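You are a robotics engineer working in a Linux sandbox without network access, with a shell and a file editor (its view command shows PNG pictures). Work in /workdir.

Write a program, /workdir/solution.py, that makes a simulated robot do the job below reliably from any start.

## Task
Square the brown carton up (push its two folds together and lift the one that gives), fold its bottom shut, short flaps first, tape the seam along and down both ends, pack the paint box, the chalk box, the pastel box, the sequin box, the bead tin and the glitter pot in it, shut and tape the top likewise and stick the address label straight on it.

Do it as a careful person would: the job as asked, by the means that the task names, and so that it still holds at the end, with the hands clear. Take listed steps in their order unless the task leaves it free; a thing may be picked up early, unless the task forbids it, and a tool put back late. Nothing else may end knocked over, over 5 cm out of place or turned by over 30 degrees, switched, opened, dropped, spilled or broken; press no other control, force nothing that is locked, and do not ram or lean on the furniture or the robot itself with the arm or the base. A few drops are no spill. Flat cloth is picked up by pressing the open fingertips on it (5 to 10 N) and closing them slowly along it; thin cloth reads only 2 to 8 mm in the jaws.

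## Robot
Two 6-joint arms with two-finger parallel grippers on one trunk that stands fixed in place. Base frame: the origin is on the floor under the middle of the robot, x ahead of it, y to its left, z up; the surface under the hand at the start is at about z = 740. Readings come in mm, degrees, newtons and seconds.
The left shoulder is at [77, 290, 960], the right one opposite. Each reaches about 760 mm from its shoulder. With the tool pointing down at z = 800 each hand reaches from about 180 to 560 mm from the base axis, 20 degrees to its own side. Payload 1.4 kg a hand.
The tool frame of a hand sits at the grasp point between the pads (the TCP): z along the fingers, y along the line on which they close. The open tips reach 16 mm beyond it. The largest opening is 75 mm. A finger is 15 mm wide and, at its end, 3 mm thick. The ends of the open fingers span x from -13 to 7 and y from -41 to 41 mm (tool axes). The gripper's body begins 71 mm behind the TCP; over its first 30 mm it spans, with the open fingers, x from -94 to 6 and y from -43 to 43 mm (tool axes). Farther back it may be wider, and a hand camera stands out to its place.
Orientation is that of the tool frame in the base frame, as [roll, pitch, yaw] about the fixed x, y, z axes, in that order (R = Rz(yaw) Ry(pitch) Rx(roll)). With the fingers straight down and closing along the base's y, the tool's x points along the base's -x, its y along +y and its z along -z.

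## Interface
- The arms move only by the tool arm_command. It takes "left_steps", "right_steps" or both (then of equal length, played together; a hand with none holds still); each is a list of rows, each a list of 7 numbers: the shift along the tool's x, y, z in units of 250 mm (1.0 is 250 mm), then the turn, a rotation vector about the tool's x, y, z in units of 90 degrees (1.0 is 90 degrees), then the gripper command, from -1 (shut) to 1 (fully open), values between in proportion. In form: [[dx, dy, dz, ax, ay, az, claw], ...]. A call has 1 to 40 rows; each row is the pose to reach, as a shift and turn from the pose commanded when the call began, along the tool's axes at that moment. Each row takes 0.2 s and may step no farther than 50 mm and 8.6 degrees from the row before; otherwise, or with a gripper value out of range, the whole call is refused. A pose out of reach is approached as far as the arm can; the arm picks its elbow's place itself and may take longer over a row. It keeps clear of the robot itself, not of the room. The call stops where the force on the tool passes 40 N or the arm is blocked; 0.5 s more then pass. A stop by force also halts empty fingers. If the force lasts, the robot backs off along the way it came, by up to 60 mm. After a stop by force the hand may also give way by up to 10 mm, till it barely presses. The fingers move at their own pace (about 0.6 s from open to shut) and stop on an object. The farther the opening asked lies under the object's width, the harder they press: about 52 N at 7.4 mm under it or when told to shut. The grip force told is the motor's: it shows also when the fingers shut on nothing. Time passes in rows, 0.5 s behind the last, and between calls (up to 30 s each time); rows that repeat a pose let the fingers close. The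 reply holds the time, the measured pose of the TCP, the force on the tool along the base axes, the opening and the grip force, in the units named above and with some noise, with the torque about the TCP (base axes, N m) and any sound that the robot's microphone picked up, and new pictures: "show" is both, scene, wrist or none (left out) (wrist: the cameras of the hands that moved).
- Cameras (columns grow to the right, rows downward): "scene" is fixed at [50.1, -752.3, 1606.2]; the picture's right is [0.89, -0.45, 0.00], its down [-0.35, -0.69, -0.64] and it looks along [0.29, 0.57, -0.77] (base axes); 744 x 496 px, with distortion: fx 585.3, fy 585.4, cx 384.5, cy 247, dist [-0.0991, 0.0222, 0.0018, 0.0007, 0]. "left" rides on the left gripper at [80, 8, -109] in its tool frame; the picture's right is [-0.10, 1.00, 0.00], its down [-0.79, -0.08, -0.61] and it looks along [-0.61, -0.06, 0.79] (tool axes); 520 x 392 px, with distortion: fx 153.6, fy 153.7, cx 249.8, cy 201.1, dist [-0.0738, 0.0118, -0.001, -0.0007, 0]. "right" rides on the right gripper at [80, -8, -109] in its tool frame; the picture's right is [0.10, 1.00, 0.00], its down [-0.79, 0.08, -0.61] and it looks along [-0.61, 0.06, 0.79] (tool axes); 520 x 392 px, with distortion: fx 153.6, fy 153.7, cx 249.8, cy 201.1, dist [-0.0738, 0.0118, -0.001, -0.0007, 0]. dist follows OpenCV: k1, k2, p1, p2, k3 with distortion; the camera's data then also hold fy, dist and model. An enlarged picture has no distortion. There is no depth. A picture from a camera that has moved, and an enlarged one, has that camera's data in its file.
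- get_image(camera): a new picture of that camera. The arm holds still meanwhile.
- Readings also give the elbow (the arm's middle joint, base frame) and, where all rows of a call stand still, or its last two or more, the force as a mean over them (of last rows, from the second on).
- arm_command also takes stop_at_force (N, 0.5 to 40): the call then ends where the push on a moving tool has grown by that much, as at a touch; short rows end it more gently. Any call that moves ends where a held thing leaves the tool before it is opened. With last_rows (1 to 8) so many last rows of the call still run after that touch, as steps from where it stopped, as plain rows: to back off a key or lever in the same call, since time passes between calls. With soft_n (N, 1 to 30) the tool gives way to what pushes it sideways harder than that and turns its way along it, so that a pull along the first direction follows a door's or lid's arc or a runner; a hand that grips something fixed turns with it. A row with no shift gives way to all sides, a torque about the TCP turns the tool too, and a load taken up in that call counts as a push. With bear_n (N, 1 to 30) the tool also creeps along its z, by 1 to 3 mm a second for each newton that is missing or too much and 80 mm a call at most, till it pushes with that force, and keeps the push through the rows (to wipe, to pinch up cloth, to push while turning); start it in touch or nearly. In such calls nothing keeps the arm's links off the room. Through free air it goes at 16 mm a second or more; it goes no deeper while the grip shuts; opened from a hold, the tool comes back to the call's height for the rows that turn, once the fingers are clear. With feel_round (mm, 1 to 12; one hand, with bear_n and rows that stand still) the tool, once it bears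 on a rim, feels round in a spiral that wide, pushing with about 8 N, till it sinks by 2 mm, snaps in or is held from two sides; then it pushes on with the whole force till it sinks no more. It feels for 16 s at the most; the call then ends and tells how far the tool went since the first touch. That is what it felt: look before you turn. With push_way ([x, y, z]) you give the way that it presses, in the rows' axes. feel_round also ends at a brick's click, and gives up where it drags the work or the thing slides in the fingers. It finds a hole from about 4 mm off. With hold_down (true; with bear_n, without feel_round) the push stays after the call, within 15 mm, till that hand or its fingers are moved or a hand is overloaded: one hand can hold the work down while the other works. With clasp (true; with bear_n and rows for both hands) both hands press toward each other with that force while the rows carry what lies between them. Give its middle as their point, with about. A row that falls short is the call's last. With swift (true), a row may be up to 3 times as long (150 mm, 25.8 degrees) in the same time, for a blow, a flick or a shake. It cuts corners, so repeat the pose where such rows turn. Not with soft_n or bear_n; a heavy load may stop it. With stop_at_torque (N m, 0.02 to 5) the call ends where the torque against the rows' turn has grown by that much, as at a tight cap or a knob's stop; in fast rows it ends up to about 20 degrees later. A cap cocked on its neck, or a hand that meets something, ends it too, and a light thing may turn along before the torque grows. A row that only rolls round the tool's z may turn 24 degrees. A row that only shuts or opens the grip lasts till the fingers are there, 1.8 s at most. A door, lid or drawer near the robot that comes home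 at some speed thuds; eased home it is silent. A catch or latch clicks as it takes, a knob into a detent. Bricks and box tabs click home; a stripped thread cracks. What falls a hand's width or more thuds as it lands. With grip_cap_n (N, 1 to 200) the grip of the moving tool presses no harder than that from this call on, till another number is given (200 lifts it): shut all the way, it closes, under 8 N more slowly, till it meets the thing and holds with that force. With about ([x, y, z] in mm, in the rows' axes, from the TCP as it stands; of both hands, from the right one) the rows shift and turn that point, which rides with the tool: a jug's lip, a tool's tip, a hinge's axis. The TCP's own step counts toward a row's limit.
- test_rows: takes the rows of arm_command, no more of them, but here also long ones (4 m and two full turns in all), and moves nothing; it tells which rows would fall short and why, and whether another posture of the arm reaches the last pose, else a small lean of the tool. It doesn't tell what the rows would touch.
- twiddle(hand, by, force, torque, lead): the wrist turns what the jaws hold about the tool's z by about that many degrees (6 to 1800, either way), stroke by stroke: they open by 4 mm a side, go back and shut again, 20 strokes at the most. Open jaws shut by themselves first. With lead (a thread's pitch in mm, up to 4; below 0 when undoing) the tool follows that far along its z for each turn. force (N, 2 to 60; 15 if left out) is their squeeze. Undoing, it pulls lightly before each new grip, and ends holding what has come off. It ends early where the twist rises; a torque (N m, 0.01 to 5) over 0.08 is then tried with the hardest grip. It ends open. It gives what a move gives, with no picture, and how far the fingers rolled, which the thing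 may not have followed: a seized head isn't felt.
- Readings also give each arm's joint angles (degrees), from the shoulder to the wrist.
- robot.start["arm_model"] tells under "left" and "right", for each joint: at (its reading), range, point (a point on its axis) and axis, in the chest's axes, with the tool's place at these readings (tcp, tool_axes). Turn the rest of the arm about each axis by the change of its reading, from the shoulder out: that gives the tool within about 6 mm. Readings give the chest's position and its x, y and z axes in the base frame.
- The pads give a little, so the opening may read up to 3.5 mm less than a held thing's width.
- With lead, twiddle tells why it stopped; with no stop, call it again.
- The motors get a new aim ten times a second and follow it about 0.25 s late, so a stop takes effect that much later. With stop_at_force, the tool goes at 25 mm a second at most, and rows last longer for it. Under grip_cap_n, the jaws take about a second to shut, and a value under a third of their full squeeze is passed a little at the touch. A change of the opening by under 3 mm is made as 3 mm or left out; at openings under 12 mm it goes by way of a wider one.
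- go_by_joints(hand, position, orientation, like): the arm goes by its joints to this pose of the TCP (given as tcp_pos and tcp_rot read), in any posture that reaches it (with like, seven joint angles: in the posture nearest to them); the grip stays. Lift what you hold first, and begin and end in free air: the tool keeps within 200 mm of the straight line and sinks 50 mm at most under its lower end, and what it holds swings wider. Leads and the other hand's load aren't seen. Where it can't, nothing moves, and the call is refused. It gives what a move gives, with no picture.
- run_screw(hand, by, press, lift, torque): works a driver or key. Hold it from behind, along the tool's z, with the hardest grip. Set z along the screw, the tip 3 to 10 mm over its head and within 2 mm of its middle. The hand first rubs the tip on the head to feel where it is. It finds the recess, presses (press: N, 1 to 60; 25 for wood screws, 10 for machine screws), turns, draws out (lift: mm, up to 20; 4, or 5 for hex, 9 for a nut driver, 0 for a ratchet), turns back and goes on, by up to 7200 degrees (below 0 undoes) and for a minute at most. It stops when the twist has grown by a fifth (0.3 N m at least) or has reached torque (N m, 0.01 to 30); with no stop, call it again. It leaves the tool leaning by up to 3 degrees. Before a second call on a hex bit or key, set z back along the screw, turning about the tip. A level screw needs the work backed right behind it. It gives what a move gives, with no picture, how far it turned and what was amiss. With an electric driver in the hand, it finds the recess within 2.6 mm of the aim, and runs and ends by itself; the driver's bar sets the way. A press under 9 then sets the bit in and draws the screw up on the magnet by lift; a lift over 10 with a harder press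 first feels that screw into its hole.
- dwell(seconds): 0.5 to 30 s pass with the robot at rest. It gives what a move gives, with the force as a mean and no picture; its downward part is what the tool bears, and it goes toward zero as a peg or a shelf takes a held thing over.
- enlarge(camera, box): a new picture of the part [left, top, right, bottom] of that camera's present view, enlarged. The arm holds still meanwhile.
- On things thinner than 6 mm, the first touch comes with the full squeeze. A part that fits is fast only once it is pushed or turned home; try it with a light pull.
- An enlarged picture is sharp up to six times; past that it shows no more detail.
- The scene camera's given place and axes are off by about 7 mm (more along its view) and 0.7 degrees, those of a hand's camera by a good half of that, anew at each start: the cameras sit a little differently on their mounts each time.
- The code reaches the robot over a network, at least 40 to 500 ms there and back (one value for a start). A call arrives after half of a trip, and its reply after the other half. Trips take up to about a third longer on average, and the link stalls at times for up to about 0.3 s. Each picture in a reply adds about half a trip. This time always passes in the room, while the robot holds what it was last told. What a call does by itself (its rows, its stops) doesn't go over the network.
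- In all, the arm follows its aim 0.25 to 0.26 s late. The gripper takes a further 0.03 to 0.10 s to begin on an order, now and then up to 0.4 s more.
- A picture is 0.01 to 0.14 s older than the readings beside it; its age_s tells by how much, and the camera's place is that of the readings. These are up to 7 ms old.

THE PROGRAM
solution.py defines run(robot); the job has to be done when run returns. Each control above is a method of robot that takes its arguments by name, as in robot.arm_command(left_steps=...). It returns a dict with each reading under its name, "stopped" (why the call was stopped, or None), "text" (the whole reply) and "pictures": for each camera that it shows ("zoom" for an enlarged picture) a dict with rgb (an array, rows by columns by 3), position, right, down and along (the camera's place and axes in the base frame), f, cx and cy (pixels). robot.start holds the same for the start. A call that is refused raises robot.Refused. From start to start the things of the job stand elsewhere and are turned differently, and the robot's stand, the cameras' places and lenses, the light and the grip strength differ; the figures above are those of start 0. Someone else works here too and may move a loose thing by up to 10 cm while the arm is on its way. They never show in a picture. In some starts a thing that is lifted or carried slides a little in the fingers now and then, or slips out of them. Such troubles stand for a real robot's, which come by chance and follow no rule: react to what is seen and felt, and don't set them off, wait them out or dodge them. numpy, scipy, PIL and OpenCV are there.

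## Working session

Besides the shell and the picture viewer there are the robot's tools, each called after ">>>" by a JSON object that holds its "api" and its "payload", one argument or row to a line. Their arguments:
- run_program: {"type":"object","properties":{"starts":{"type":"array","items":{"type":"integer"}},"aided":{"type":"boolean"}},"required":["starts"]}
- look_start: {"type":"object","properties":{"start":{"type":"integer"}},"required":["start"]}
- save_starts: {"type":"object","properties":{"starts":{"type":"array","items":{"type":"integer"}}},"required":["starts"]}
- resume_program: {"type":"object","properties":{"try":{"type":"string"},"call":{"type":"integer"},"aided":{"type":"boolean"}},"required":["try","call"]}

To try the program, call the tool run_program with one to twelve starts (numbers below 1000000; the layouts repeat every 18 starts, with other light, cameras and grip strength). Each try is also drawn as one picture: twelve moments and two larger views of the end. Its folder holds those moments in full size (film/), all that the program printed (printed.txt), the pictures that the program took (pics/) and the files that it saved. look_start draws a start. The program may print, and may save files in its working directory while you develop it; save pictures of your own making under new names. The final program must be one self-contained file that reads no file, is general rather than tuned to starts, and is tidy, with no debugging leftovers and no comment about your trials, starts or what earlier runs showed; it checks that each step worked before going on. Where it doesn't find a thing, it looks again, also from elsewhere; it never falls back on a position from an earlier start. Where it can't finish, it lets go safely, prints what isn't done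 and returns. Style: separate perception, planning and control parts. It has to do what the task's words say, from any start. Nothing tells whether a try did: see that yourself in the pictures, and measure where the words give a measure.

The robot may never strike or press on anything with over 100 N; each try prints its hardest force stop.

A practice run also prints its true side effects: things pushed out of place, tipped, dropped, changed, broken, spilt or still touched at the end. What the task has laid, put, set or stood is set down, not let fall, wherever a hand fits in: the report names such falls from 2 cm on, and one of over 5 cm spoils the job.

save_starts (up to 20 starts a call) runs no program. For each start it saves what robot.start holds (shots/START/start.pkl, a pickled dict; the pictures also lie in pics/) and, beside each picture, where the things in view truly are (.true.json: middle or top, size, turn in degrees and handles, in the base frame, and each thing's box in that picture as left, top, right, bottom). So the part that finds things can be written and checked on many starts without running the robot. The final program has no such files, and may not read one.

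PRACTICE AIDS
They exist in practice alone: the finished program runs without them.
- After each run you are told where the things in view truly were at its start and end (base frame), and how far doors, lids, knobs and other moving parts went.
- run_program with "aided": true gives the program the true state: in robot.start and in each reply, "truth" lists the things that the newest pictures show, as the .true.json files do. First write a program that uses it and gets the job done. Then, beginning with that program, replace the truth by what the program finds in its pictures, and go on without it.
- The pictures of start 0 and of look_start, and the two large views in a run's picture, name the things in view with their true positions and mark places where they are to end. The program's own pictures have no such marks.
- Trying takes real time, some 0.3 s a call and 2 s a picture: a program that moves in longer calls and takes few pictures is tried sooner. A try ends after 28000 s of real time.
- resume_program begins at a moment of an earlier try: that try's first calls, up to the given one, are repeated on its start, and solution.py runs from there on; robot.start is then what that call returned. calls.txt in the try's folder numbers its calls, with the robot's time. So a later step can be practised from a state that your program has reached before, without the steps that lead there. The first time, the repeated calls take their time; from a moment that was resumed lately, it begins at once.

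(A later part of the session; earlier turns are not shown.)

View /workdir/tmp/a.png

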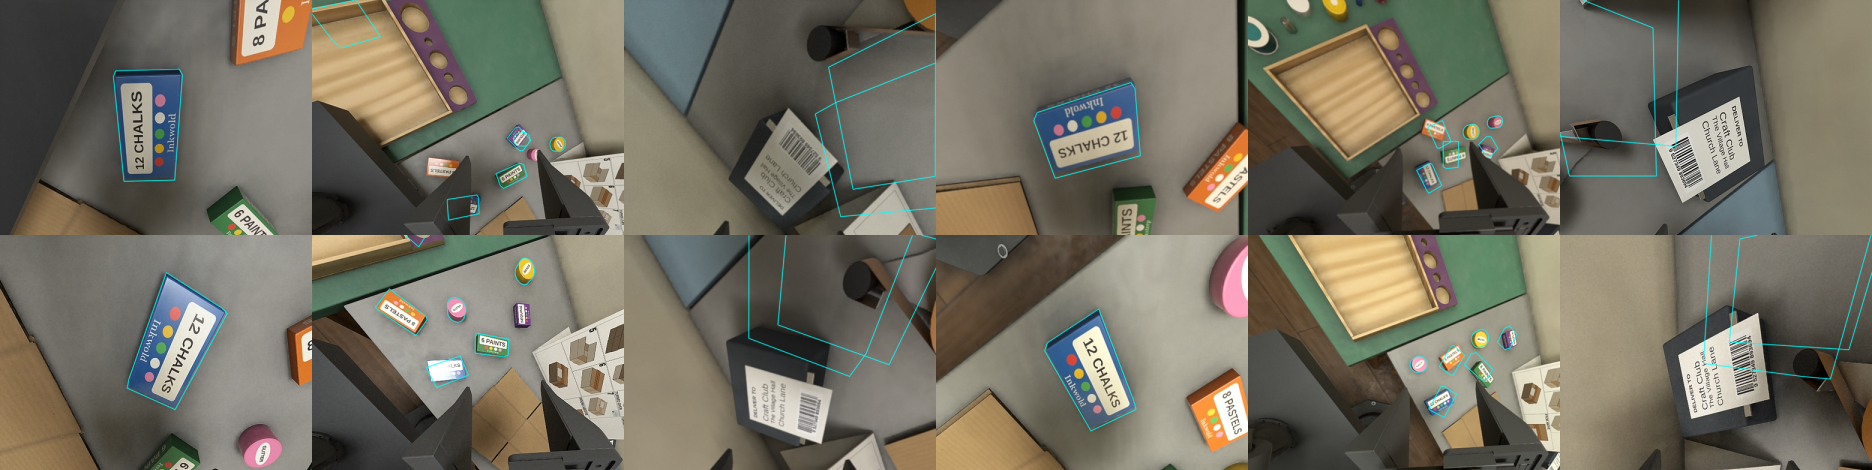

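```bash
cd /workdir && ls && wc -l m/*.py dev.py mk t.py 2>/dev/null; cat m/a_geo.py m/b_body.py
```

```text
__pycache__
b
build.sh
dev.py
dry.py
dry2.py
embed.py
exp
m
mk
mont.py
opt.py
pics
py
runs
shots
show
solution.py
src
start0
t.py
tmp
tools.py
  161 m/a_geo.py
  149 m/b_body.py
  131 m/c_things.py
  432 m/d_see.py
  158 m/e_plan.py
  127 m/f_control.py
   75 m/g_job.py
   71 dev.py
   13 mk
   25 t.py
 1342 total
"""Squares a flat carton up, tapes its bottom, packs it, tapes its top and labels it, with two arms.

Parts: geometry, the robot's body, the things of the job, perception, planning, control, and the job itself.
Lengths are in mm, angles in degrees, forces in N; poses are 4 x 4 matrices in the base frame.
"""
import itertools
from collections import namedtuple

import cv2
import numpy as np
from scipy.optimize import least_squares
from scipy.spatial.transform import Rotation


class Trouble(Exception):
    """A step could not be done as planned."""


# ====================================================================================================== geometry
# Wherever it makes sense, these functions take stacks of angles, points and poses as well as single ones.
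EX, EY, EZ = np.eye(3)


def vec(*parts):
    return np.stack(np.broadcast_arrays(*parts), -1).astype(float)


def norm(v):
    return np.linalg.norm(v, axis=-1)


def unit(v):
    return np.asarray(v, float) / np.maximum(norm(v), 1e-9)[..., None]


def sin(degrees):
    return np.sin(np.radians(degrees))


def cos(degrees):
    return np.cos(np.radians(degrees))


def wrap(degrees, period=360.0):
    return (degrees + period / 2) % period - period / 2


def heading(v):
    return np.degrees(np.arctan2(v[..., 1], v[..., 0]))


def rot(axis, degrees):
    K = np.cross(np.eye(3), unit(axis))
    return np.eye(3) + np.multiply.outer(sin(degrees), K) + np.multiply.outer(1 - cos(degrees), K @ K)


def rotvec(R):
    return Rotation.from_matrix(R).as_rotvec(degrees=True)


def from_rotvec(degrees):
    return Rotation.from_rotvec(degrees, degrees=True).as_matrix()


def aim(z, x):
    """The orientation with this z axis and its x axis as near to x as can be."""
    z = unit(z)
    y = unit(np.cross(z, x))
    return np.stack(np.broadcast_arrays(np.cross(y, z), y, z), -1)


def pose(p=(0, 0, 0), R=np.eye(3)):
    T = np.zeros(np.broadcast_shapes(np.shape(p)[:-1], R.shape[:-2]) + (4, 4))
    T[..., :3, :3], T[..., :3, 3], T[..., 3, 3] = R, p, 1
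    return T


def level_pose(x, y, z, yaw):
    return pose(vec(x, y, z), rot(EZ, yaw))


def place_of(T):
    return T[..., :3, 3]


def yaw_of(T):
    return heading(T[..., :3, 0])


def rotate(T, v):
    return np.einsum('...ij,...j->...i', T[..., :3, :3], np.asarray(v, float))


def apply(T, points):
    return rotate(T, points) + place_of(T)


def apply_each(T, points):
    """Every pose of a stack applied to a list of points."""
    return np.asarray(points, float) @ np.swapaxes(T[..., :3, :3], -1, -2) + T[..., None, :3, 3]


def inv(T):
    R = np.swapaxes(T[..., :3, :3], -1, -2)
    return pose(-rotate(R, place_of(T)), R)


def shifted(T, d):
    return pose(place_of(T) + np.asarray(d, float), T[..., :3, :3])


def raised(T, height):
    return shifted(T, np.multiply.outer(height, EZ))


def turned(T, axis, degrees):
    """The pose turned about one of its own axes."""
    return T @ pose(R=rot(axis, degrees))


def between(A, B, share):
    turn = from_rotvec(np.multiply.outer(share, rotvec(A[:3, :3].T @ B[:3, :3])))
    return pose(place_of(A) + np.multiply.outer(share, place_of(B) - place_of(A)), A[:3, :3] @ turn)


def gap(A, B):
    """Distance and angle between poses."""
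    trace = np.einsum('...ij,...ij', A[..., :3, :3], B[..., :3, :3])
    return norm(place_of(A) - place_of(B)), np.degrees(np.arccos(np.clip((trace - 1) / 2, -1, 1)))


class Box(namedtuple('Box', 'frame half')):
    """A block, given by the pose of its middle and its half sizes."""

    @classmethod
    def spanning(cls, frame, low, high):
        low, high = np.asarray(low, float), np.asarray(high, float)
        return cls(frame @ pose((low + high) / 2), (high - low) / 2)

    def distance(self, points):
        d = np.abs((points - place_of(self.frame)[..., None, :]) @ self.frame[..., :3, :3]) - self.half
        return norm(np.maximum(d, 0)) + np.minimum(d.max(-1), 0)

    def corners(self):
        return apply_each(self.frame, self.half * list(itertools.product((-1, 1), repeat=3)))


def search(merit, centre, spread, rounds=5, count=160, seed=0):
    """Cross-entropy search for the parameters of highest merit; gives them and their merit."""
    random = np.random.default_rng(seed)
    best, scatter = np.asarray(centre, float), np.diag(spread).astype(float)
    mean = best
    for _ in range(rounds):
        tried = np.vstack([best, mean, mean + random.standard_normal((count, len(scatter))) @ scatter])
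        merits = merit(tried)
        order = np.argsort(-merits)[:count // 8]
        best, mean = tried[order[0]], tried[order].mean(0)
        scatter = np.vstack([0.85 * (tried[order] - mean) / np.sqrt(len(order)), 0.4 * scatter])
    return best, merits[order[0]]


# ============================================================================================== the robot's body
HANDS = ('left', 'right')
SIDE = {'left': 1.0, 'right': -1.0}
OTHER = {'left': 'right', 'right': 'left'}
JOINT_RANGE = np.array([[-148, 173], [-88, 118], [2, 175], [-88, 88], [2, 178], [-118, 118]], float)
STIFFNESS = vec(80, 80, 80, 10, 10, 10)  # N m per radian
UPPER_ARM, FOREARM, WRIST, HAND = 264.0, vec(245, 0, 60), 74.0, vec(166.3, 0, -44)
TOOL_AXES = np.array([[0, 0, 1], [0, 1, 0], [-1, 0, 0]], float)
LINK_MASSES = [(1, (0, 0, 132), 1.47), (2, (122, 0, 50), 0.98), (3, (50, 0, 10), 0.47), (4, (10, 0, 0), 0.4),
               (5, (70, 0, 0), 0.7)]  # link, centre, kg
FINGERTIP = vec(0, 0, 16)
FULL_OPENING = 75.0
TRUNK_BOXES = [Box.spanning(pose(), (-90, -425, 845), (140, 425, 893)), Box.spanning(pose(), (-95, -32, 893), (-25, 32, 1600))]


def shoulder(hand):
    return vec(60, 300 * SIDE[hand], 960)


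def joint_axes(hand):
    s = SIDE[hand]
    return [-s * EZ, EY, EY, EY, s * EZ, -s * EX]


def link_frames(hand, q):
    """The frames of the six links and of the tool."""
    angles = np.moveaxis(q - vec(0, 0, 90, 0, 90, 0), -1, 0)
    origins = [shoulder(hand), 20 * EX, UPPER_ARM * EZ, FOREARM, WRIST * EX, np.zeros(3)]
    steps = [pose(origin, rot(axis, angle)) for origin, axis, angle in zip(origins, joint_axes(hand), angles)]
    return list(itertools.accumulate(steps + [pose(HAND, TOOL_AXES)], np.matmul))


def forward(hand, q):
    return link_frames(hand, q)[-1]


def joint_room(q):
    """Degrees left to the joints' ends and to the stretched elbow."""
    room = np.minimum(q - JOINT_RANGE[:, 0], JOINT_RANGE[:, 1] - q).min(-1)
    return np.minimum(room, (q[..., 2] - heading(FOREARM[::2])) / 2)


def inverse(hand, T):
    """Joint angles for a tool pose, and the room that they leave (below zero: out of reach)."""
    s, fore = SIDE[hand], norm(FOREARM)
    R = T[..., :3, :3] @ TOOL_AXES.T
    wrist = place_of(T) - R @ HAND - shoulder(hand)
    azimuth = heading(wrist)
    R = rot(EZ, -azimuth) @ R
    pitch = np.arctan2(-R[..., 2, 0], R[..., 0, 0])
    x, z = norm(wrist[..., :2]) - 20 - WRIST * np.cos(pitch), wrist[..., 2] + WRIST * np.sin(pitch)
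    stretch = (x * x + z * z - UPPER_ARM ** 2 - fore ** 2) / (2 * UPPER_ARM * fore)
    bend = np.arccos(np.clip(stretch, -1, 1))
    upper = np.degrees(np.arctan2(x, z) - np.arctan2(fore * np.sin(bend), UPPER_ARM + fore * np.cos(bend)))
    elbow = np.degrees(bend) + heading(FOREARM[::2])
    q = vec(-s * azimuth, upper, elbow, wrap(np.degrees(pitch) - upper - elbow + 90),
            90 + s * np.degrees(np.arcsin(np.clip(R[..., 1, 0], -1, 1))), -s * heading(R[..., 1, 1:] * (1, -1)))
    return q, np.minimum(joint_room(q), 60 * (1 - stretch))


def jacobian(hand, q, point=None, link=6):
    """Row j: how a point on a link (the TCP, if left out) moves and turns, in m and radians, for a radian of joint j."""
    frames = link_frames(hand, q)
    point = apply(frames[link], np.zeros(3) if point is None else point)
    axes = np.stack([rotate(frame, axis) * (j <= link) for j, (frame, axis) in enumerate(zip(frames, joint_axes(hand)))], -2)
    levers = np.stack([point - place_of(frame) for frame in frames[:6]], -2) / 1000
    return np.concatenate([np.cross(axes, levers), axes], -1)


def gravity_torques(hand, q):
    return sum(-9.81 * mass * jacobian(hand, q, centre, link)[..., 2] for link, centre, mass in LINK_MASSES)


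def point_stiffness(hand, q, point):
    """N per mm with which the soft joints hold a point of the tool in place."""
    J = jacobian(hand, q, point)[:, :3]
    return np.linalg.inv(J.T @ (J / STIFFNESS[:, None]) + 1e-3 * np.eye(3)) / 1000


def tool_axes(angles):
    """Tool orientation from the fingers' heading, downward pitch and roll (0: camera underneath)."""
    angles = np.asarray(angles, float)
    return rot(EZ, angles[..., 0]) @ rot(EY, angles[..., 1]) @ rot(EX, angles[..., 2]) @ TOOL_AXES


def tip_at(points, angles):
    """Tool poses with the fingertips at these points."""
    return pose(points, tool_axes(angles)) @ pose(-FINGERTIP)


def eye_of(hand):
    return vec(80, 8 * SIDE[hand], -109)


def hand_balls(opening):
    """The gripper as balls (x, y, z, radius) in the tool frame: fingertips first, the camera last."""
    finger = [(0.5, 1.5, 11, 5), (-5, 3, -2, 10), (-7, 6, -20, 14), (-28, 6, -23, 13), (-12, 8, -45, 19), (-45, 8, -42, 16),
              (-72, 8, -54, 13), (-45, 8, -62, 18), (-87, 8, -64, 11)]
    balls = [(x, s * (opening / 2 + y), z, r) for x, y, z, r in finger for s in (1, -1)]
    balls += [(x, y, -86, 17) for x in (-79, -44, -9) for y in (-28, 0, 28)]
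    balls += [(-44, 0, z, 32) for z in (-112, -140, -168)] + [(18, 0, -122, 11), (48, 0, -122, 11), (85, 0, -122, 23)]
    return np.array(balls, float)


TIP_BALLS, CAMERA_BALLS, FOREARM_BALLS, UPPER_ARM_BALLS = 4, 3, 5, 4


def arm_balls(hand, q, carried):
    """Centres and radii of the balls that ride with the tool, then of the forearm's and the upper arm's."""
    frames = link_frames(hand, q)
    root, elbow, wrist = (place_of(frames[k])[..., None, :] for k in (1, 2, 3))
    fore = wrist + (elbow - wrist) * np.linspace(0, 1, FOREARM_BALLS)[:, None]
    upper = elbow + (root - elbow) * np.linspace(0.25, 1, UPPER_ARM_BALLS)[:, None]
    centres = np.concatenate([apply_each(frames[-1], carried[:, :3]), fore, upper], -2)
    return centres, np.r_[carried[:, 3], [45.0] * (FOREARM_BALLS + UPPER_ARM_BALLS)]


class Calibration:
    """How the true poses of tools and cameras differ from what the motors read.

    For each arm: the joints' offsets, the error left at the TCP in a usual posture, the base's tilt, and the camera's shift and turn.
    """
    SPREAD = np.tile([1, 0.7, 0.7, 3, 1.2, 2.5] + [5, 5, 4] + [0.5, 0.5] + [2.5] * 3 + [0.3] * 3, 2)
    USUAL = vec(20, 20, 95, 65, 90, 20)

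    def __init__(self, values=np.zeros(len(SPREAD))):
        self.values, self.offsets, self.bases, self.mounts = values, {}, {}, {}
        for hand, v in zip(HANDS, values.reshape(2, -1)):
            read, true = (pose(place_of(forward(hand, self.USUAL + offsets))) for offsets in (0, v[:6]))
            self.offsets[hand] = v[:6]
            self.bases[hand] = read @ pose(v[6:9], from_rotvec((*v[9:11], 0))) @ inv(true)
            self.mounts[hand] = pose(eye_of(hand) + v[11:14], from_rotvec(v[14:])) @ pose(-eye_of(hand))

    @staticmethod
    def sag(hand, q):
        """Bending and play of the joints under the arm's own weight."""
        torques = gravity_torques(hand, q)
        return vec(0, 0.02, 0.04, 0.05, 0, 0) * torques + vec(0, 0.1, 0.1, 0.15, 0.36, 0) * np.tanh(torques / 0.1)

    def tool(self, hand, q, sag=None):
        """The true tool pose at these joint readings."""
        return self.bases[hand] @ forward(hand, q + self.offsets[hand] + (self.sag(hand, q) if sag is None else sag))

    def readings(self, hand, T):
        """The joint readings at which the tool truly has this pose, and the room that they leave."""
        q, room = inverse(hand, inv(self.bases[hand]) @ T)
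        return q - self.offsets[hand] - self.sag(hand, q), room
```

```bash
cd /workdir && cat m/c_things.py m/d_see.py
```

```text
# ========================================================================================= the things of the job
TABLE = 740.0
LENGTH, WIDTH, WALL, FLAP, CARD = 240.0, 170.0, 101.0, 85.0, 3.5  # the carton, between its creases
SHEET_WIDTH, SHEET_HEIGHT, SHEET_LEAN, SHEET_FOOT = 420.0, 297.0, 30.0, TABLE + 1


def sheet_plane(x, y, yaw, lean=SHEET_LEAN, z=SHEET_FOOT):
    """The instruction sheet's frame: from the middle of its foot, x to the right, y up the sheet, z out of it."""
    return pose(vec(x, y, z), rot(EZ, yaw) @ rot(EY, lean) @ aim(-EX, -EY))


def sheet_corners(plane):
    return apply_each(plane, vec((-0.5, 0.5, 0.5, -0.5), (0, 0, 1, 1), 0) * (SHEET_WIDTH, SHEET_HEIGHT, 0))


def sheet_boxes(plane):
    """The sheet with its prop, and the room's wall behind it."""
    wall = place_of(plane)[0] + 190
    return [Box.spanning(plane, (-SHEET_WIDTH / 2, 0, -120), (SHEET_WIDTH / 2, SHEET_HEIGHT, 2)),
            Box.spanning(pose(), (wall, -1500, 0), (wall + 500, 1500, 2000))]


# ---------------------------------------------------------------------------------------------------- the carton
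LONG_HINGE, SHORT_HINGE = 51.5, 47.5  # from the walls' middle to the creases of the long and the short flaps
ON_FLAPS, ON_BOTTOM = LONG_HINGE + FLAP, LONG_HINGE + CARD / 2  # height of the walls' middle over the table


class Tube(namedtuple('Tube', 'frame shear')):
    """The carton lying on a long wall, flat (shear 0) to square (90). The frame is under that wall's middle, x along the tube."""

    def short_wall(self, side):
        """From its lower fold the wall runs along -y."""
        return self.frame @ pose(vec(0, side * LENGTH / 2, CARD / 2 + CARD * cos(self.shear) * (side > 0)), rot(EX, -self.shear))

    def boxes(self):
        long, short = vec(LONG_HINGE + FLAP, LENGTH / 2, CARD / 2), vec(SHORT_HINGE + FLAP, WIDTH / 2, CARD / 2)
        left, right = (self.short_wall(side) @ pose(-WIDTH / 2 * EY) for side in (1, -1))
        roof = pose(apply(left, -WIDTH / 2 * EY), self.frame[..., :3, :3]) @ pose(-LENGTH / 2 * EY)
        return [Box(raised(self.frame, CARD / 2), long), Box(roof, long), Box(left, short), Box(right, short)]


class Carton(namedtuple('Carton', 'frame middle flaps')):
    """The carton standing. The frame is on the table, y along the seam; `middle` is the height of the walls' middle.

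    Sides are numbered 0 to 3: +y (short), -x (long), -y (short), +x (long). `flaps` are the upper flaps' angles, 0 upright.
    """

    @property
    def top(self):
        return self.middle + LONG_HINGE + CARD / 2

    def side(self, k):
        """The frame at the middle of a side's upper crease: y outward, z up."""
        out, up = (WIDTH / 2, LONG_HINGE) if k % 2 else (LENGTH / 2, SHORT_HINGE)
        return turned(self.frame, EZ, 90 * k) @ pose((0, out, self.middle + up))

    def flap(self, k, angle=None):
        """The frame at a flap's crease: y out of its outer face, z toward its edge."""
        return turned(self.side(k), EX, self.flaps[..., k] if angle is None else angle)

    def flap_box(self, k, angle=None):
        half = (LENGTH if k % 2 else WIDTH - 8) / 2 - 1
        return Box.spanning(self.flap(k, angle), (-half, -CARD / 2, 0), (half, CARD / 2, FLAP))

    def wall_boxes(self):
        halves = [(LENGTH if k % 2 else WIDTH) / 2 + CARD / 2 for k in range(4)]
        walls = [Box.spanning(self.side(k), (-h, -CARD / 2, -self.middle - (LONG_HINGE if k % 2 else SHORT_HINGE)), (h, CARD / 2, 0))
                 for k, h in enumerate(halves)]
        return walls + [Box.spanning(self.frame, (-WIDTH / 2, -LENGTH / 2, 0), (WIDTH / 2, LENGTH / 2, 2 * CARD))] * (self.middle < ON_FLAPS)

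    def boxes(self):
        return self.wall_boxes() + [self.flap_box(k) for k in range(4)]

    def facing(self, yaw):
        """The same carton, described by whichever of its two frames is nearer to this yaw."""
        if abs(wrap(yaw_of(self.frame) - yaw)) <= 90:
            return self
        return Carton(turned(self.frame, EZ, 180), self.middle, np.roll(self.flaps, 2))


# ------------------------------------------------------------------------------- the goods, the gun and the label
def drum(frame, radius, low, high):
    """Corners of a cylinder about a frame's z."""
    angles = np.arange(0, 360, 15)[:, None]
    return apply_each(frame, vec(radius * cos(angles), radius * sin(angles), vec(low, high)).reshape(-1, 3))


class Good(namedtuple('Good', 'name size round tint')):
    """One of the things to be packed. Its frame is under its middle, x along its length."""

    def box(self, frame):
        return Box(raised(frame, self.size[2] / 2), vec(*self.size) / 2)

    def solid(self, frame, more=0.0):
        length, width, height = self.size
        if self.round:
            return drum(frame, width / 2 + more, 0, height)
        return Box(raised(frame, height / 2), vec(length + 2 * more, width + 2 * more, height) / 2).corners()


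GOODS = [Good('paint box', (90, 45, 28), False, (-0.6, -0.45)), Good('chalk box', (85, 52, 22), False, (-0.5, 0.46)),
         Good('pastel box', (75, 48, 20), False, (0.56, -0.75)), Good('sequin box', (60, 45, 24), False, (0.36, 0.56)),
         Good('bead tin', (52, 52, 24), True, (0.16, -1.1)), Good('glitter pot', (42, 42, 32), True, (0.48, 0.24))]

# The gun's frame is at the roller's middle: x from the handle to the roller, y toward the roll, z along the roller.
GUN_LYING, ROLLER, TAPE_WIDTH = 29.0, 12.0, 50.0  # the frame's height when it lies; the roller's radius
ROLL, ROLL_RADIUS, HUB_RADIUS = pose((-106.5, 58.5, 0)), 54.0, 38.0
HANDLE = ((-295, 21.5, -16), (-175, 43.5, 16))
GUN_CENTRE, GUN_WEIGHT = vec(-110, 42, -4), 3.7
GUN_BALLS = np.array([(0, 0, z, 13) for z in (-17, 0, 17)] + [(-30, 20, z, 17) for z in (-15, 12)]
                     + [(-106.5 + 30 * cos(a), 58.5 + 30 * sin(a), 0, 32) for a in range(0, 360, 45)]
                     + [(x, 32.5, 0, 18) for x in range(-280, -170, 25)], float)


def gun_boxes(frame):
    return [Box.spanning(frame, *span) for span in (HANDLE, ((-160, 22, -29), (-53, 95, 27)), ((-143, 5, -29), (-70, 112, 27)),
                                                    ((-60, -12, -29), (12, 40, 27)))]


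# The label's frame is at its middle, x along its length and away from the end that stands out over the feeder.
LABEL_LENGTH, LABEL_WIDTH, FEEDER_HEIGHT = 114.0, 76.0, 75.0


def label_corners(frame):
    return apply_each(frame, vec((-1, 1, 1, -1), (-1, -1, 1, 1), 0) * (LABEL_LENGTH / 2, LABEL_WIDTH / 2, 0))


def feeder_box(label):
    return Box.spanning(label, (-27, -60, -FEEDER_HEIGHT), (91, 60, -1))


# ==================================================================================================== perception
def camera_pose(picture):
    return pose(picture['position'], aim(picture['along'], picture['right']))


def camera_matrix(picture):
    return np.array([[picture['f'], 0, picture['cx']], [0, picture.get('fy', picture['f']), picture['cy']], [0, 0, 1.0]])


class Lens:
    """A hand camera's mount and optics, and the tint that white has in it."""

    def __init__(self, picture, tool):
        self.mount, self.matrix = inv(tool) @ camera_pose(picture), camera_matrix(picture)
        self.distortion = np.asarray(picture.get('dist', np.zeros(5)), float)
        self.size, self.white = np.array(np.shape(picture['rgb'])[1::-1], float), np.zeros(2)

    def box_around(self, points):
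        """The part of the picture that holds these points of the tool frame."""
        rays = apply_each(inv(self.mount), points)
        rays = np.clip(rays / np.maximum(rays[:, 2:], 1), -2, 2) * (1, 1, 0) + EZ
        pixels = cv2.projectPoints(rays, np.zeros(3), np.zeros(3), self.matrix, self.distortion)[0][:, 0]
        half = self.size / 2 * np.clip((np.ptp(pixels, axis=0) / self.size).max(), 1 / 6, 1)
        middle = np.clip((pixels.min(0) + pixels.max(0)) / 2, half, self.size - half)
        return [int(round(v)) for v in (*(middle - half), *(middle + half))]


class View:
    """An enlarged picture with its camera's true pose. `screens` are balls around the robot's parts that may hide things."""

    def __init__(self, picture, hand, lens, calibration, screens):
        self.rgb, self.matrix, self.hand = np.asarray(picture['rgb'], np.uint8), camera_matrix(picture), hand
        self.mount, self.white, self.screens = lens.mount, lens.white, screens
        self.q = inverse(hand, camera_pose(picture) @ inv(lens.mount))[0]
        self.sag = Calibration.sag(hand, self.q)
        self.pose = calibration.tool(hand, self.q, self.sag) @ calibration.mounts[hand] @ self.mount

    def project(self, points, camera=None):
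        camera = self.pose if camera is None else camera
        local = (points - place_of(camera)) @ camera[:3, :3]
        return local[..., :2] / np.maximum(local[..., 2:], 5) * self.matrix.diagonal()[:2] + self.matrix[:2, 2]

    def on_plane(self, pixels, plane, camera=None):
        """Where the rays of these pixels meet the x-y plane of a frame."""
        camera = self.pose if camera is None else camera
        xy = (np.asarray(pixels, float) - self.matrix[:2, 2]) / self.matrix.diagonal()[:2]
        rays, normal = rotate(camera, vec(xy[..., 0], xy[..., 1], 1)), plane[:3, 2]
        return place_of(camera) + rays * ((place_of(plane) - place_of(camera)) @ normal / (rays @ normal))[..., None]

    def flattened(self, image, plane, low, high, step=1.0):
        """The image as it lies on the x-y plane of a frame; columns go along x."""
        x, y = np.meshgrid(np.arange(low[0], high[0], step), np.arange(low[1], high[1], step))
        pixels = self.project(apply(plane, vec(x, y, 0))).astype(np.float32)
        return cv2.remap(image, pixels, None, cv2.INTER_LINEAR)

    def paint(self, canvas, solids, value, scale=1.0):
        """Fills the outlines of convex solids, each given by its corners."""
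        for corners in solids:
            fill(canvas, self.fixed_point(corners, scale), value)
        return canvas

    def fixed_point(self, points, scale):
        return np.clip(((self.project(points) + 0.5) * scale - 0.5) * 16, -1e5, 1e5).round().astype(np.int32)

    def in_sight(self, hiders=()):
        """1 where neither the robot nor one of these solids stands in the picture, else 0."""
        plate = TRUNK_BOXES[0]
        edge = np.linspace(-1, 1, 9)[:, None] * plate.half[1] * EY
        slabs = [Box(shifted(plate.frame, d), plate.half * (1, 1 / 8, 1) + 6).corners() for d in edge]
        balls = [centre + radius * BALL for centres, radii in self.screens for centre, radius in zip(centres, radii + 2)]
        ahead = [solid for solid in slabs + balls + list(hiders) if (apply_each(inv(self.pose), solid)[:, 2] > 5).all()]
        return self.paint(np.ones(self.rgb.shape[:2], np.float32), ahead, 0)


BALL = unit(np.array([p for p in itertools.product((-1, 0, 1), repeat=3) if any(p)], float))


def fill(canvas, pixels, value):
    cv2.fillConvexPoly(canvas, cv2.convexHull(pixels), value, shift=4)


def blurred(image, sigma):
    return cv2.GaussianBlur(image, (0, 0), sigma)


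class Evidence:
    """A picture's say on where a thing is: above 0 in pixels that look like it, below in those that do not."""

    def __init__(self, view, image, hiders=(), scale=0.5):
        self.view, self.scale, seen = view, scale, view.in_sight(hiders)
        self.image, self.seen = (cv2.resize(layer, None, fx=scale, fy=scale, interpolation=cv2.INTER_AREA)
                                 for layer in (image.astype(np.float32) * seen, seen))

    def area(self, solids):
        """The pixels that one shape would cover in a picture without borders."""
        pixels = [self.view.fixed_point(corners[0], 0.25) for corners in solids]
        low = np.concatenate(pixels).min(0)
        canvas = np.zeros(np.minimum((np.concatenate(pixels).max(0) - low)[::-1] // 16 + 2, 1500), np.uint8)
        for outline in pixels:
            fill(canvas, outline - low, 1)
        return 16.0 * np.count_nonzero(canvas)

    def sums(self, solids, image=None):
        """The evidence within each of a stack of shapes; a shape is a list of convex solids."""
        image = (self.image if image is None else image).ravel()
        pixels = [self.view.fixed_point(corners, self.scale) for corners in solids]
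        canvas, sums = np.zeros_like(self.image), []
        for shape in zip(*pixels):
            canvas.fill(0)
            for outline in shape:
                fill(canvas, outline, 1)
            sums.append(canvas.ravel() @ image)
        return np.array(sums) / self.scale ** 2


def covering(evidences, shape):
    """The merit of parameters: the evidence that their shape covers."""
    def merit(tried):
        solids = shape(tried)
        return sum(e.sums(solids) for e in evidences)
    return merit


def likeliest(tried, merits, apart, most):
    """The best of the tried parameters, no two of them with their first two closer than `apart`."""
    chosen = []
    for candidate in tried[np.argsort(-merits)]:
        if all(norm(candidate[:2] - other[:2]) >= apart for other in chosen):
            chosen.append(candidate)
            if len(chosen) == most:
                break
    return chosen


# ---------------------------------------------------------------------------------- the sheet and the calibration
def brighter_than_around(view, sigma):
    """Stands out at the rim of white paper, whatever is printed on it."""
    paper = cv2.morphologyEx(blurred(view.rgb[..., 2].astype(np.float32), 0.8), cv2.MORPH_CLOSE, np.ones((31, 31) if sigma > 4 else (5, 5)))
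    light = np.log(paper + 20)
    return np.clip((light - blurred(light, sigma)) / 0.06, -1, 1)


def find_sheet(view):
    """The sheet's frame as this view has it, and the share of its outline that was seen."""
    levels = [(Evidence(view, brighter_than_around(view, sigma), scale=scale), spread) for sigma, scale, spread in (
        (14, 0.25, (15, 15, 12, 3, 4, 2.5)), (6, 0.5, (6, 5, 5, 2, 2, 1)), (2.5, 1, (1.5, 1, 1, 0.5, 0.5, 0.2)))]

    def plane(p):
        middle = pose(SHEET_HEIGHT / 2 * EY)
        return sheet_plane(p[..., 0], p[..., 1], 0) @ middle @ pose(p[..., 2:3] * EY, from_rotvec(p[..., 3:])) @ inv(middle)

    def shape(p):
        return [sheet_corners(plane(p))]

    def refined(p):
        for evidence, spread in levels:
            p, _ = search(covering([evidence], shape), p, spread, 11, 96)
        corners = view.project(sheet_corners(plane(p)))
        rim = np.concatenate([np.linspace(corners[k - 1], corners[k], 20) for k in range(4)])
        inward = 2.5 * unit(corners.mean(0) - rim)
        inner, outer = (cv2.remap(evidence.image, (rim + d)[None].astype(np.float32), None, cv2.INTER_LINEAR) for d in (inward, -inward))
        return plane(p), float(np.mean(inner - outer > 0.5))

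    places = np.array([(x, y, up, 0, 0, 0) for x in range(440, 800, 25) for y in range(-320, 220, 20) for up in (-30, 0, 30)], float)
    found = []
    for place in likeliest(places, levels[0][0].sums(shape(places)), 35, 8):
        found.append(refined(place))
        if found[-1][1] > 0.9:
            break
    return max(found, key=lambda f: f[1])


class SheetPrint:
    """The print on the sheet, taken from one view, as a target that other views are measured against."""
    PATCH, BORDER = 22, 70

    def __init__(self, view, plane):
        self.low = vec(-SHEET_WIDTH / 2, 0) - self.BORDER
        self.high = vec(SHEET_WIDTH / 2, SHEET_HEIGHT) + self.BORDER
        self.image, seen = self.flat(view, plane)
        inside = np.zeros(self.image.shape, np.uint8)
        inside[self.BORDER + self.PATCH:-self.BORDER - self.PATCH, self.BORDER + self.PATCH:-self.BORDER - self.PATCH] = 1
        self.spots = cv2.goodFeaturesToTrack(self.image, 70, 0.03, 24, mask=inside & seen, blockSize=25)[:, 0].astype(int)

    def flat(self, view, plane):
        grey = cv2.cvtColor(view.rgb, cv2.COLOR_RGB2GRAY).astype(np.float32)
        image, seen = (view.flattened(layer, plane, self.low, self.high) for layer in (grey, view.in_sight()))
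        return blurred(image, 1.5), cv2.erode((seen > 0.99).astype(np.uint8), np.ones((2 * self.PATCH + 1,) * 2))

    def shifts(self, view, plane, reach):
        """For the spots that the view shows: their numbers, and their places on the plane."""
        (image, seen), r, found = self.flat(view, plane), self.PATCH, []
        for k, (x, y) in enumerate(self.spots):
            area = image[y - r - reach:y + r + reach + 1, x - r - reach:x + r + reach + 1]
            match = cv2.matchTemplate(area, self.image[y - r:y + r + 1, x - r:x + r + 1], cv2.TM_CCOEFF_NORMED)
            _, best, _, (i, j) = cv2.minMaxLoc(match)
            if best > 0.85 and 0 < min(i, j) and max(i, j) < 2 * reach and seen[y + j - reach, x + i - reach]:
                found.append((k, x + i - reach + summit(match[j, i - 1:i + 2]), y + j - reach + summit(match[j - 1:j + 2, i])))
        found = np.reshape(found, (-1, 3))
        return found[:, 0].astype(int), vec(*(found[:, 1:] + self.low).T, 0)

    def sighting(self, view, plane):
        """Points of the sheet with the pixels at which the view shows them, or None."""
        for reach, tolerance in ((self.BORDER - 5, 5.0), (8, 1.5)):
            numbers, places = self.shifts(view, plane, reach)
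            if len(numbers) < 10:
                return None
            points, pixels = vec(*(self.spots[numbers] + self.low).T, 0), view.project(apply(plane, places))
            _, agree = cv2.findHomography(points[:, :2], places[:, :2], cv2.RANSAC, tolerance)
            if agree is None or agree.sum() < 10:
                return None
            points, pixels = points[agree[:, 0] > 0], pixels[agree[:, 0] > 0]
            moved = least_squares(lambda p: (view.project(apply(plane @ pose(p[:3], from_rotvec(p[3:])), points)) - pixels).ravel(), np.zeros(6)).x
            plane = plane @ pose(moved[:3], from_rotvec(moved[3:]))
        return view, points, pixels


def summit(three):
    """Where a parabola through three values peaks, from the middle one."""
    return 0.5 * (three[0] - three[2]) / min(three[0] - 2 * three[1] + three[2], -1e-9)


def calibrate(sightings, plane):
    """The robot's errors and the sheet's frame that explain all sightings best, and the error left, in pixels."""
    sheet_spread = vec(60, 60, 10, 0.15, 0.5)  # x, y, yaw, lean, z
    print_spread = np.full(8, 0.7)  # how far the print's corners may be off
    play = np.tile(vec(0.06, 0.04, 0.04, 0.08, 0.12, 0.15), len(sightings))  # of the joints, from view to view
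    spreads = [Calibration.SPREAD, sheet_spread, print_spread, play]
    start = vec(*place_of(plane)[:2], heading(-plane[:3, 2]), SHEET_LEAN, SHEET_FOOT)
    views = [view for view, _, _ in sightings]
    q, sag, hands = (np.array([getattr(view, name) for view in views]) for name in ('q', 'sag', 'hand'))
    mounts = np.array([view.mount for view in views])

    def parts(x):
        errors, sheet, stretch, slips = np.split(x * np.concatenate(spreads), np.cumsum([len(s) for s in spreads[:-1]]))
        return Calibration(errors), sheet_plane(*(start + sheet)), np.pad(stretch.reshape(4, 2), ((0, 0), (0, 1))), slips.reshape(-1, 6)

    def misses(x):
        calibration, sheet, stretch, slips = parts(x)
        cameras, out = np.zeros(mounts.shape), []
        for hand in HANDS:
            own = hands == hand
            cameras[own] = calibration.tool(hand, q[own], (sag + slips)[own]) @ calibration.mounts[hand] @ mounts[own]
        for (view, points, pixels), camera in zip(sightings, cameras):
            u, v = points[:, :1] / SHEET_WIDTH + 0.5, points[:, 1:2] / SHEET_HEIGHT
            true = points + np.hstack([(1 - u) * (1 - v), u * (1 - v), u * v, (1 - u) * v]) @ stretch
            out.append(view.project(apply_each(sheet, true), camera) - pixels)
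        return np.concatenate(out).ravel()

    x = least_squares(lambda x: np.r_[misses(x) / 0.5, x], np.zeros(sum(map(len, spreads))), method='lm', ftol=1e-4).x
    return (*parts(x)[:2], float(np.sqrt(np.mean(misses(x) ** 2))))


def paper_white(sightings):
    """The tint of the sheet's paper in these sightings."""
    paper = []
    for view, _, pixels in sightings:
        inside = np.zeros(view.rgb.shape[:2], np.uint8)
        fill(inside, (16 * pixels).astype(np.int32), 1)
        paper.append(view.rgb[(inside > 0) & (view.rgb.max(-1) < 253)])
    paper = np.concatenate(paper).astype(np.float32)
    return np.median(tint_of(paper[paper.sum(-1) >= np.percentile(paper.sum(-1), 60)]), 0)


# --------------------------------------------------------------------------------------------------------- colours
CARDBOARD, TAPE_ROLL, RED = (0.2, -0.37), (0.38, -0.76), (0.92, -0.1)


def tint_of(rgb):
    """Red and blue against green, whatever the brightness."""
    logs = np.log(rgb + 8)
    return logs[..., ::2] - logs[..., 1:2]


class Colours:
    """What the pixels of a view look like; each answer runs from -1 (no) to 1 (yes)."""

    def __init__(self, view):
        rgb = blurred(view.rgb.astype(np.float32), 0.8)
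        self.tint, self.light = tint_of(rgb) - view.white.astype(np.float32), rgb.mean(-1)
        self.grey = np.clip((0.11 - norm(self.tint - np.float32((0, 0.02)))) / 0.03, -1, 1)
        greys = self.light[(self.grey > 0) & (self.light > 0.55 * np.median(self.light))]
        self.table_light = np.percentile(greys, 50) if greys.size > 500 else np.median(self.light)

    def like(self, tint, palest=0.4, deepest=3.0, degrees=14):
        x, y = np.float32(tint) / np.dot(tint, tint)
        along, across = self.tint[..., 0] * x + self.tint[..., 1] * y, np.abs(self.tint[..., 1] * x - self.tint[..., 0] * y)
        margins = [(along - palest) / 0.15, (deepest - along) / 0.15, (np.radians(degrees) * along - across) / 0.05, (self.light - 22) / 6]
        return np.clip(np.minimum.reduce(margins), -1, 1)

    def cardboard(self):
        return self.like(CARDBOARD, 0.58, 1.75, 12)

    def white(self):
        return np.minimum(np.clip((0.3 - norm(self.tint)) / 0.05, -1, 1), np.clip((self.light / self.table_light - 1.25) / 0.08, -1, 1))

    def dark(self):
        return np.minimum(np.clip((0.12 - self.tint[..., 0]) / 0.05, -1, 1), np.clip((0.5 - self.light / self.table_light) / 0.1, -1, 1))

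    def table(self):
        return np.minimum.reduce([self.grey, -self.white(), -self.dark()])


def lying(p, height=0.0):
    return level_pose(p[..., 0], p[..., 1], TABLE + height, p[..., 2])


def flat_place(frame):
    return vec(*place_of(frame)[:2], yaw_of(frame))


Found = namedtuple('Found', 'value agreement shown')  # agreement with the pictures, -1 to 1; share of the shape in them


def locate(views, terms, starts, spread, hiders=(), pull=0.0):
    """The parameters that fit the views best, searched for near the likeliest of `starts`.

    Each term is a function that marks pixels of a view, and one that gives the shape which should cover them.
    `pull` holds the parameters near the first start.
    """
    starts, spread = np.atleast_2d(starts).astype(float), np.asarray(spread, float)
    images = [[marks(view) for view in views] for marks, _ in terms]
    rough, fine = ([[Evidence(view, image, hiders, scale) for view, image in zip(views, some)] for some in images] for scale in (0.25, 0.75))

    def merit_by(evidences):
        merits = [covering(some, shape) for some, (_, shape) in zip(evidences, terms)]
        return lambda tried: sum(merit(tried) for merit in merits) - pull * (((tried - starts[0]) / spread) ** 2).sum(-1)

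    found = [search(merit_by(rough), start, spread, 9, 96) for start in likeliest(starts, merit_by(rough)(starts), 30, 3)]
    best, _ = search(merit_by(fine), max(found, key=lambda f: f[1])[0], spread / 5, 7, 64)
    solids = terms[0][1](best[None])
    agreed, shown = (sum(e.sums(solids, getattr(e, layer))[0] for e in fine[0]) for layer in ('image', 'seen'))
    return Found(best, float(agreed / max(shown, 1)), float(shown / max(sum(e.area(solids) for e in fine[0]), 1)))


def closed(image, view, millimetres):
    """The image with its dark gaps filled, up to about this size at a hand's distance."""
    size = int(millimetres * view.matrix[0, 0] / 300) // 2 * 2 + 3
    return cv2.morphologyEx(image.astype(np.float32), cv2.MORPH_CLOSE, cv2.getStructuringElement(cv2.MORPH_ELLIPSE, (size, size)))


def sweep_over(xs, ys, yaws, *rest):
    return np.array(list(itertools.product(xs, ys, yaws, *rest)), float)


# ---------------------------------------------------------------------------------------------- finding the things
def corners_of(boxes):
    return [box.corners() for box in boxes]


def cardboard_in(view):
    return Colours(view).cardboard()


def find_tube(views, guess=None):
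    """The carton as it lies. Without a guess it is taken to be flat."""
    terms = [(cardboard_in, lambda p: corners_of(Tube(lying(p), p[..., 3]).boxes()))]
    if guess is None:
        found = locate(views, terms, sweep_over(range(200, 580, 35), range(-200, 230, 35), (-24, -8, 8, 24), (2,)), (20, 20, 6, 0.01))
    else:
        found = locate(views, terms, (*flat_place(guess.frame), guess.shear), (25, 25, 6, 15 if guess.shear > 5 else 0.01))
    return found._replace(value=Tube(lying(found.value), found.value[3]))


def find_good(views, good, guess=None, reach=0.0, hiders=()):
    """The frame of one of the goods: anywhere on the table's left, or within reach of a guess."""
    def its_look(view):
        colours = Colours(view)
        own = colours.like(good.tint, 0.35)
        return np.maximum(own, np.minimum(closed(np.maximum(own, colours.white()), view, 12), 0.6))

    def shape(p, more=0.0):
        return [good.solid(lying(p), more)]

    places = sweep_over(range(150, 800, 15), range(0, 620, 15), (0,))
    if guess is not None:
        places = flat_place(guess) * (1, 1, 0) + sweep_over(*[np.arange(-reach, reach + 1, 12)] * 2, (0,))
    colours = [Colours(view) for view in views]
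    own, table = ([Evidence(view, marks(c), hiders, 0.25) for view, c in zip(views, colours)]
                  for marks in (lambda c: np.maximum(c.like(good.tint, 0.55), 0), lambda c: np.maximum(c.table(), 0)))
    within, around = (lambda p, r=r: [drum(lying(p), r, 0, good.size[2])] for r in (good.size[0] / 2, good.size[0] / 2 + 25))
    coloured = 2 * covering(own, within)(places) - covering(own, around)(places)
    ring = covering(table, around)(places) - covering(table, within)(places)
    place = places[np.argmax(np.minimum(coloured, 1.5 * ring))]
    starts = place + sweep_over((-12, 0, 12), (-12, 0, 12), (0,) if good.round else range(0, 180, 15))
    found = locate(views, [(its_look, shape)], starts, (7, 7, 10), hiders)
    best = found.value[None]
    share = covering(own, shape)(best)[0] / max(sum(e.sums(shape(best), e.seen)[0] for e in own), 1)
    return Found(lying(found.value), min(found.agreement, 4 * share), found.shown)


def gun_colours(view):
    colours = Colours(view)
    return closed(np.maximum(colours.like(TAPE_ROLL, 0.72, 2, 16), colours.like(RED, 0.4, 2, 40)), view, 3)


def gun_solids(frame):
    return [drum(frame @ ROLL, ROLL_RADIUS, -TAPE_WIDTH / 2, TAPE_WIDTH / 2), Box.spanning(frame, *HANDLE).corners()]


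def find_gun(views, guess=None, hiders=()):
    """The frame of the tape gun as it lies."""
    def frame(p):
        return lying(p, GUN_LYING) @ inv(ROLL)

    if guess is None:
        starts = sweep_over(range(250, 700, 25), range(-650, -150, 25), range(-45, 120, 15))
    else:
        starts = flat_place(guess @ ROLL) + sweep_over(range(-120, 121, 20), range(-120, 121, 20), range(-45, 46, 15))
    found = locate(views, [(gun_colours, lambda p: gun_solids(frame(p)))], starts, (12, 12, 8), hiders)
    return found._replace(value=frame(found.value))


def find_label(views, guess=None, hiders=()):
    """The frame of the label on its feeder."""
    def light(view):
        colours = Colours(view)
        return np.minimum(closed(-colours.dark(), view, 10), np.clip((0.25 - norm(closed(colours.tint, view, 0))) / 0.05, -1, 1))

    def frame(p):
        return lying(p, FEEDER_HEIGHT)

    if guess is None:
        starts = sweep_over(range(500, 860, 20), range(-650, -180, 20), range(-40, 41, 20))
    else:
        starts = flat_place(guess) * (1, 1, 0) + sweep_over(range(-120, 121, 15), range(-120, 121, 15), range(-45, 46, 15))
    terms = [(lambda view: 2 * light(view), lambda p: [label_corners(frame(p))]),
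             (lambda view: Colours(view).dark(), lambda p: [feeder_box(frame(p)).corners()])]
    found = locate(views, terms, starts, (10, 10, 8), hiders)
    return Found(frame(found.value), found.agreement / 2, found.shown)
```

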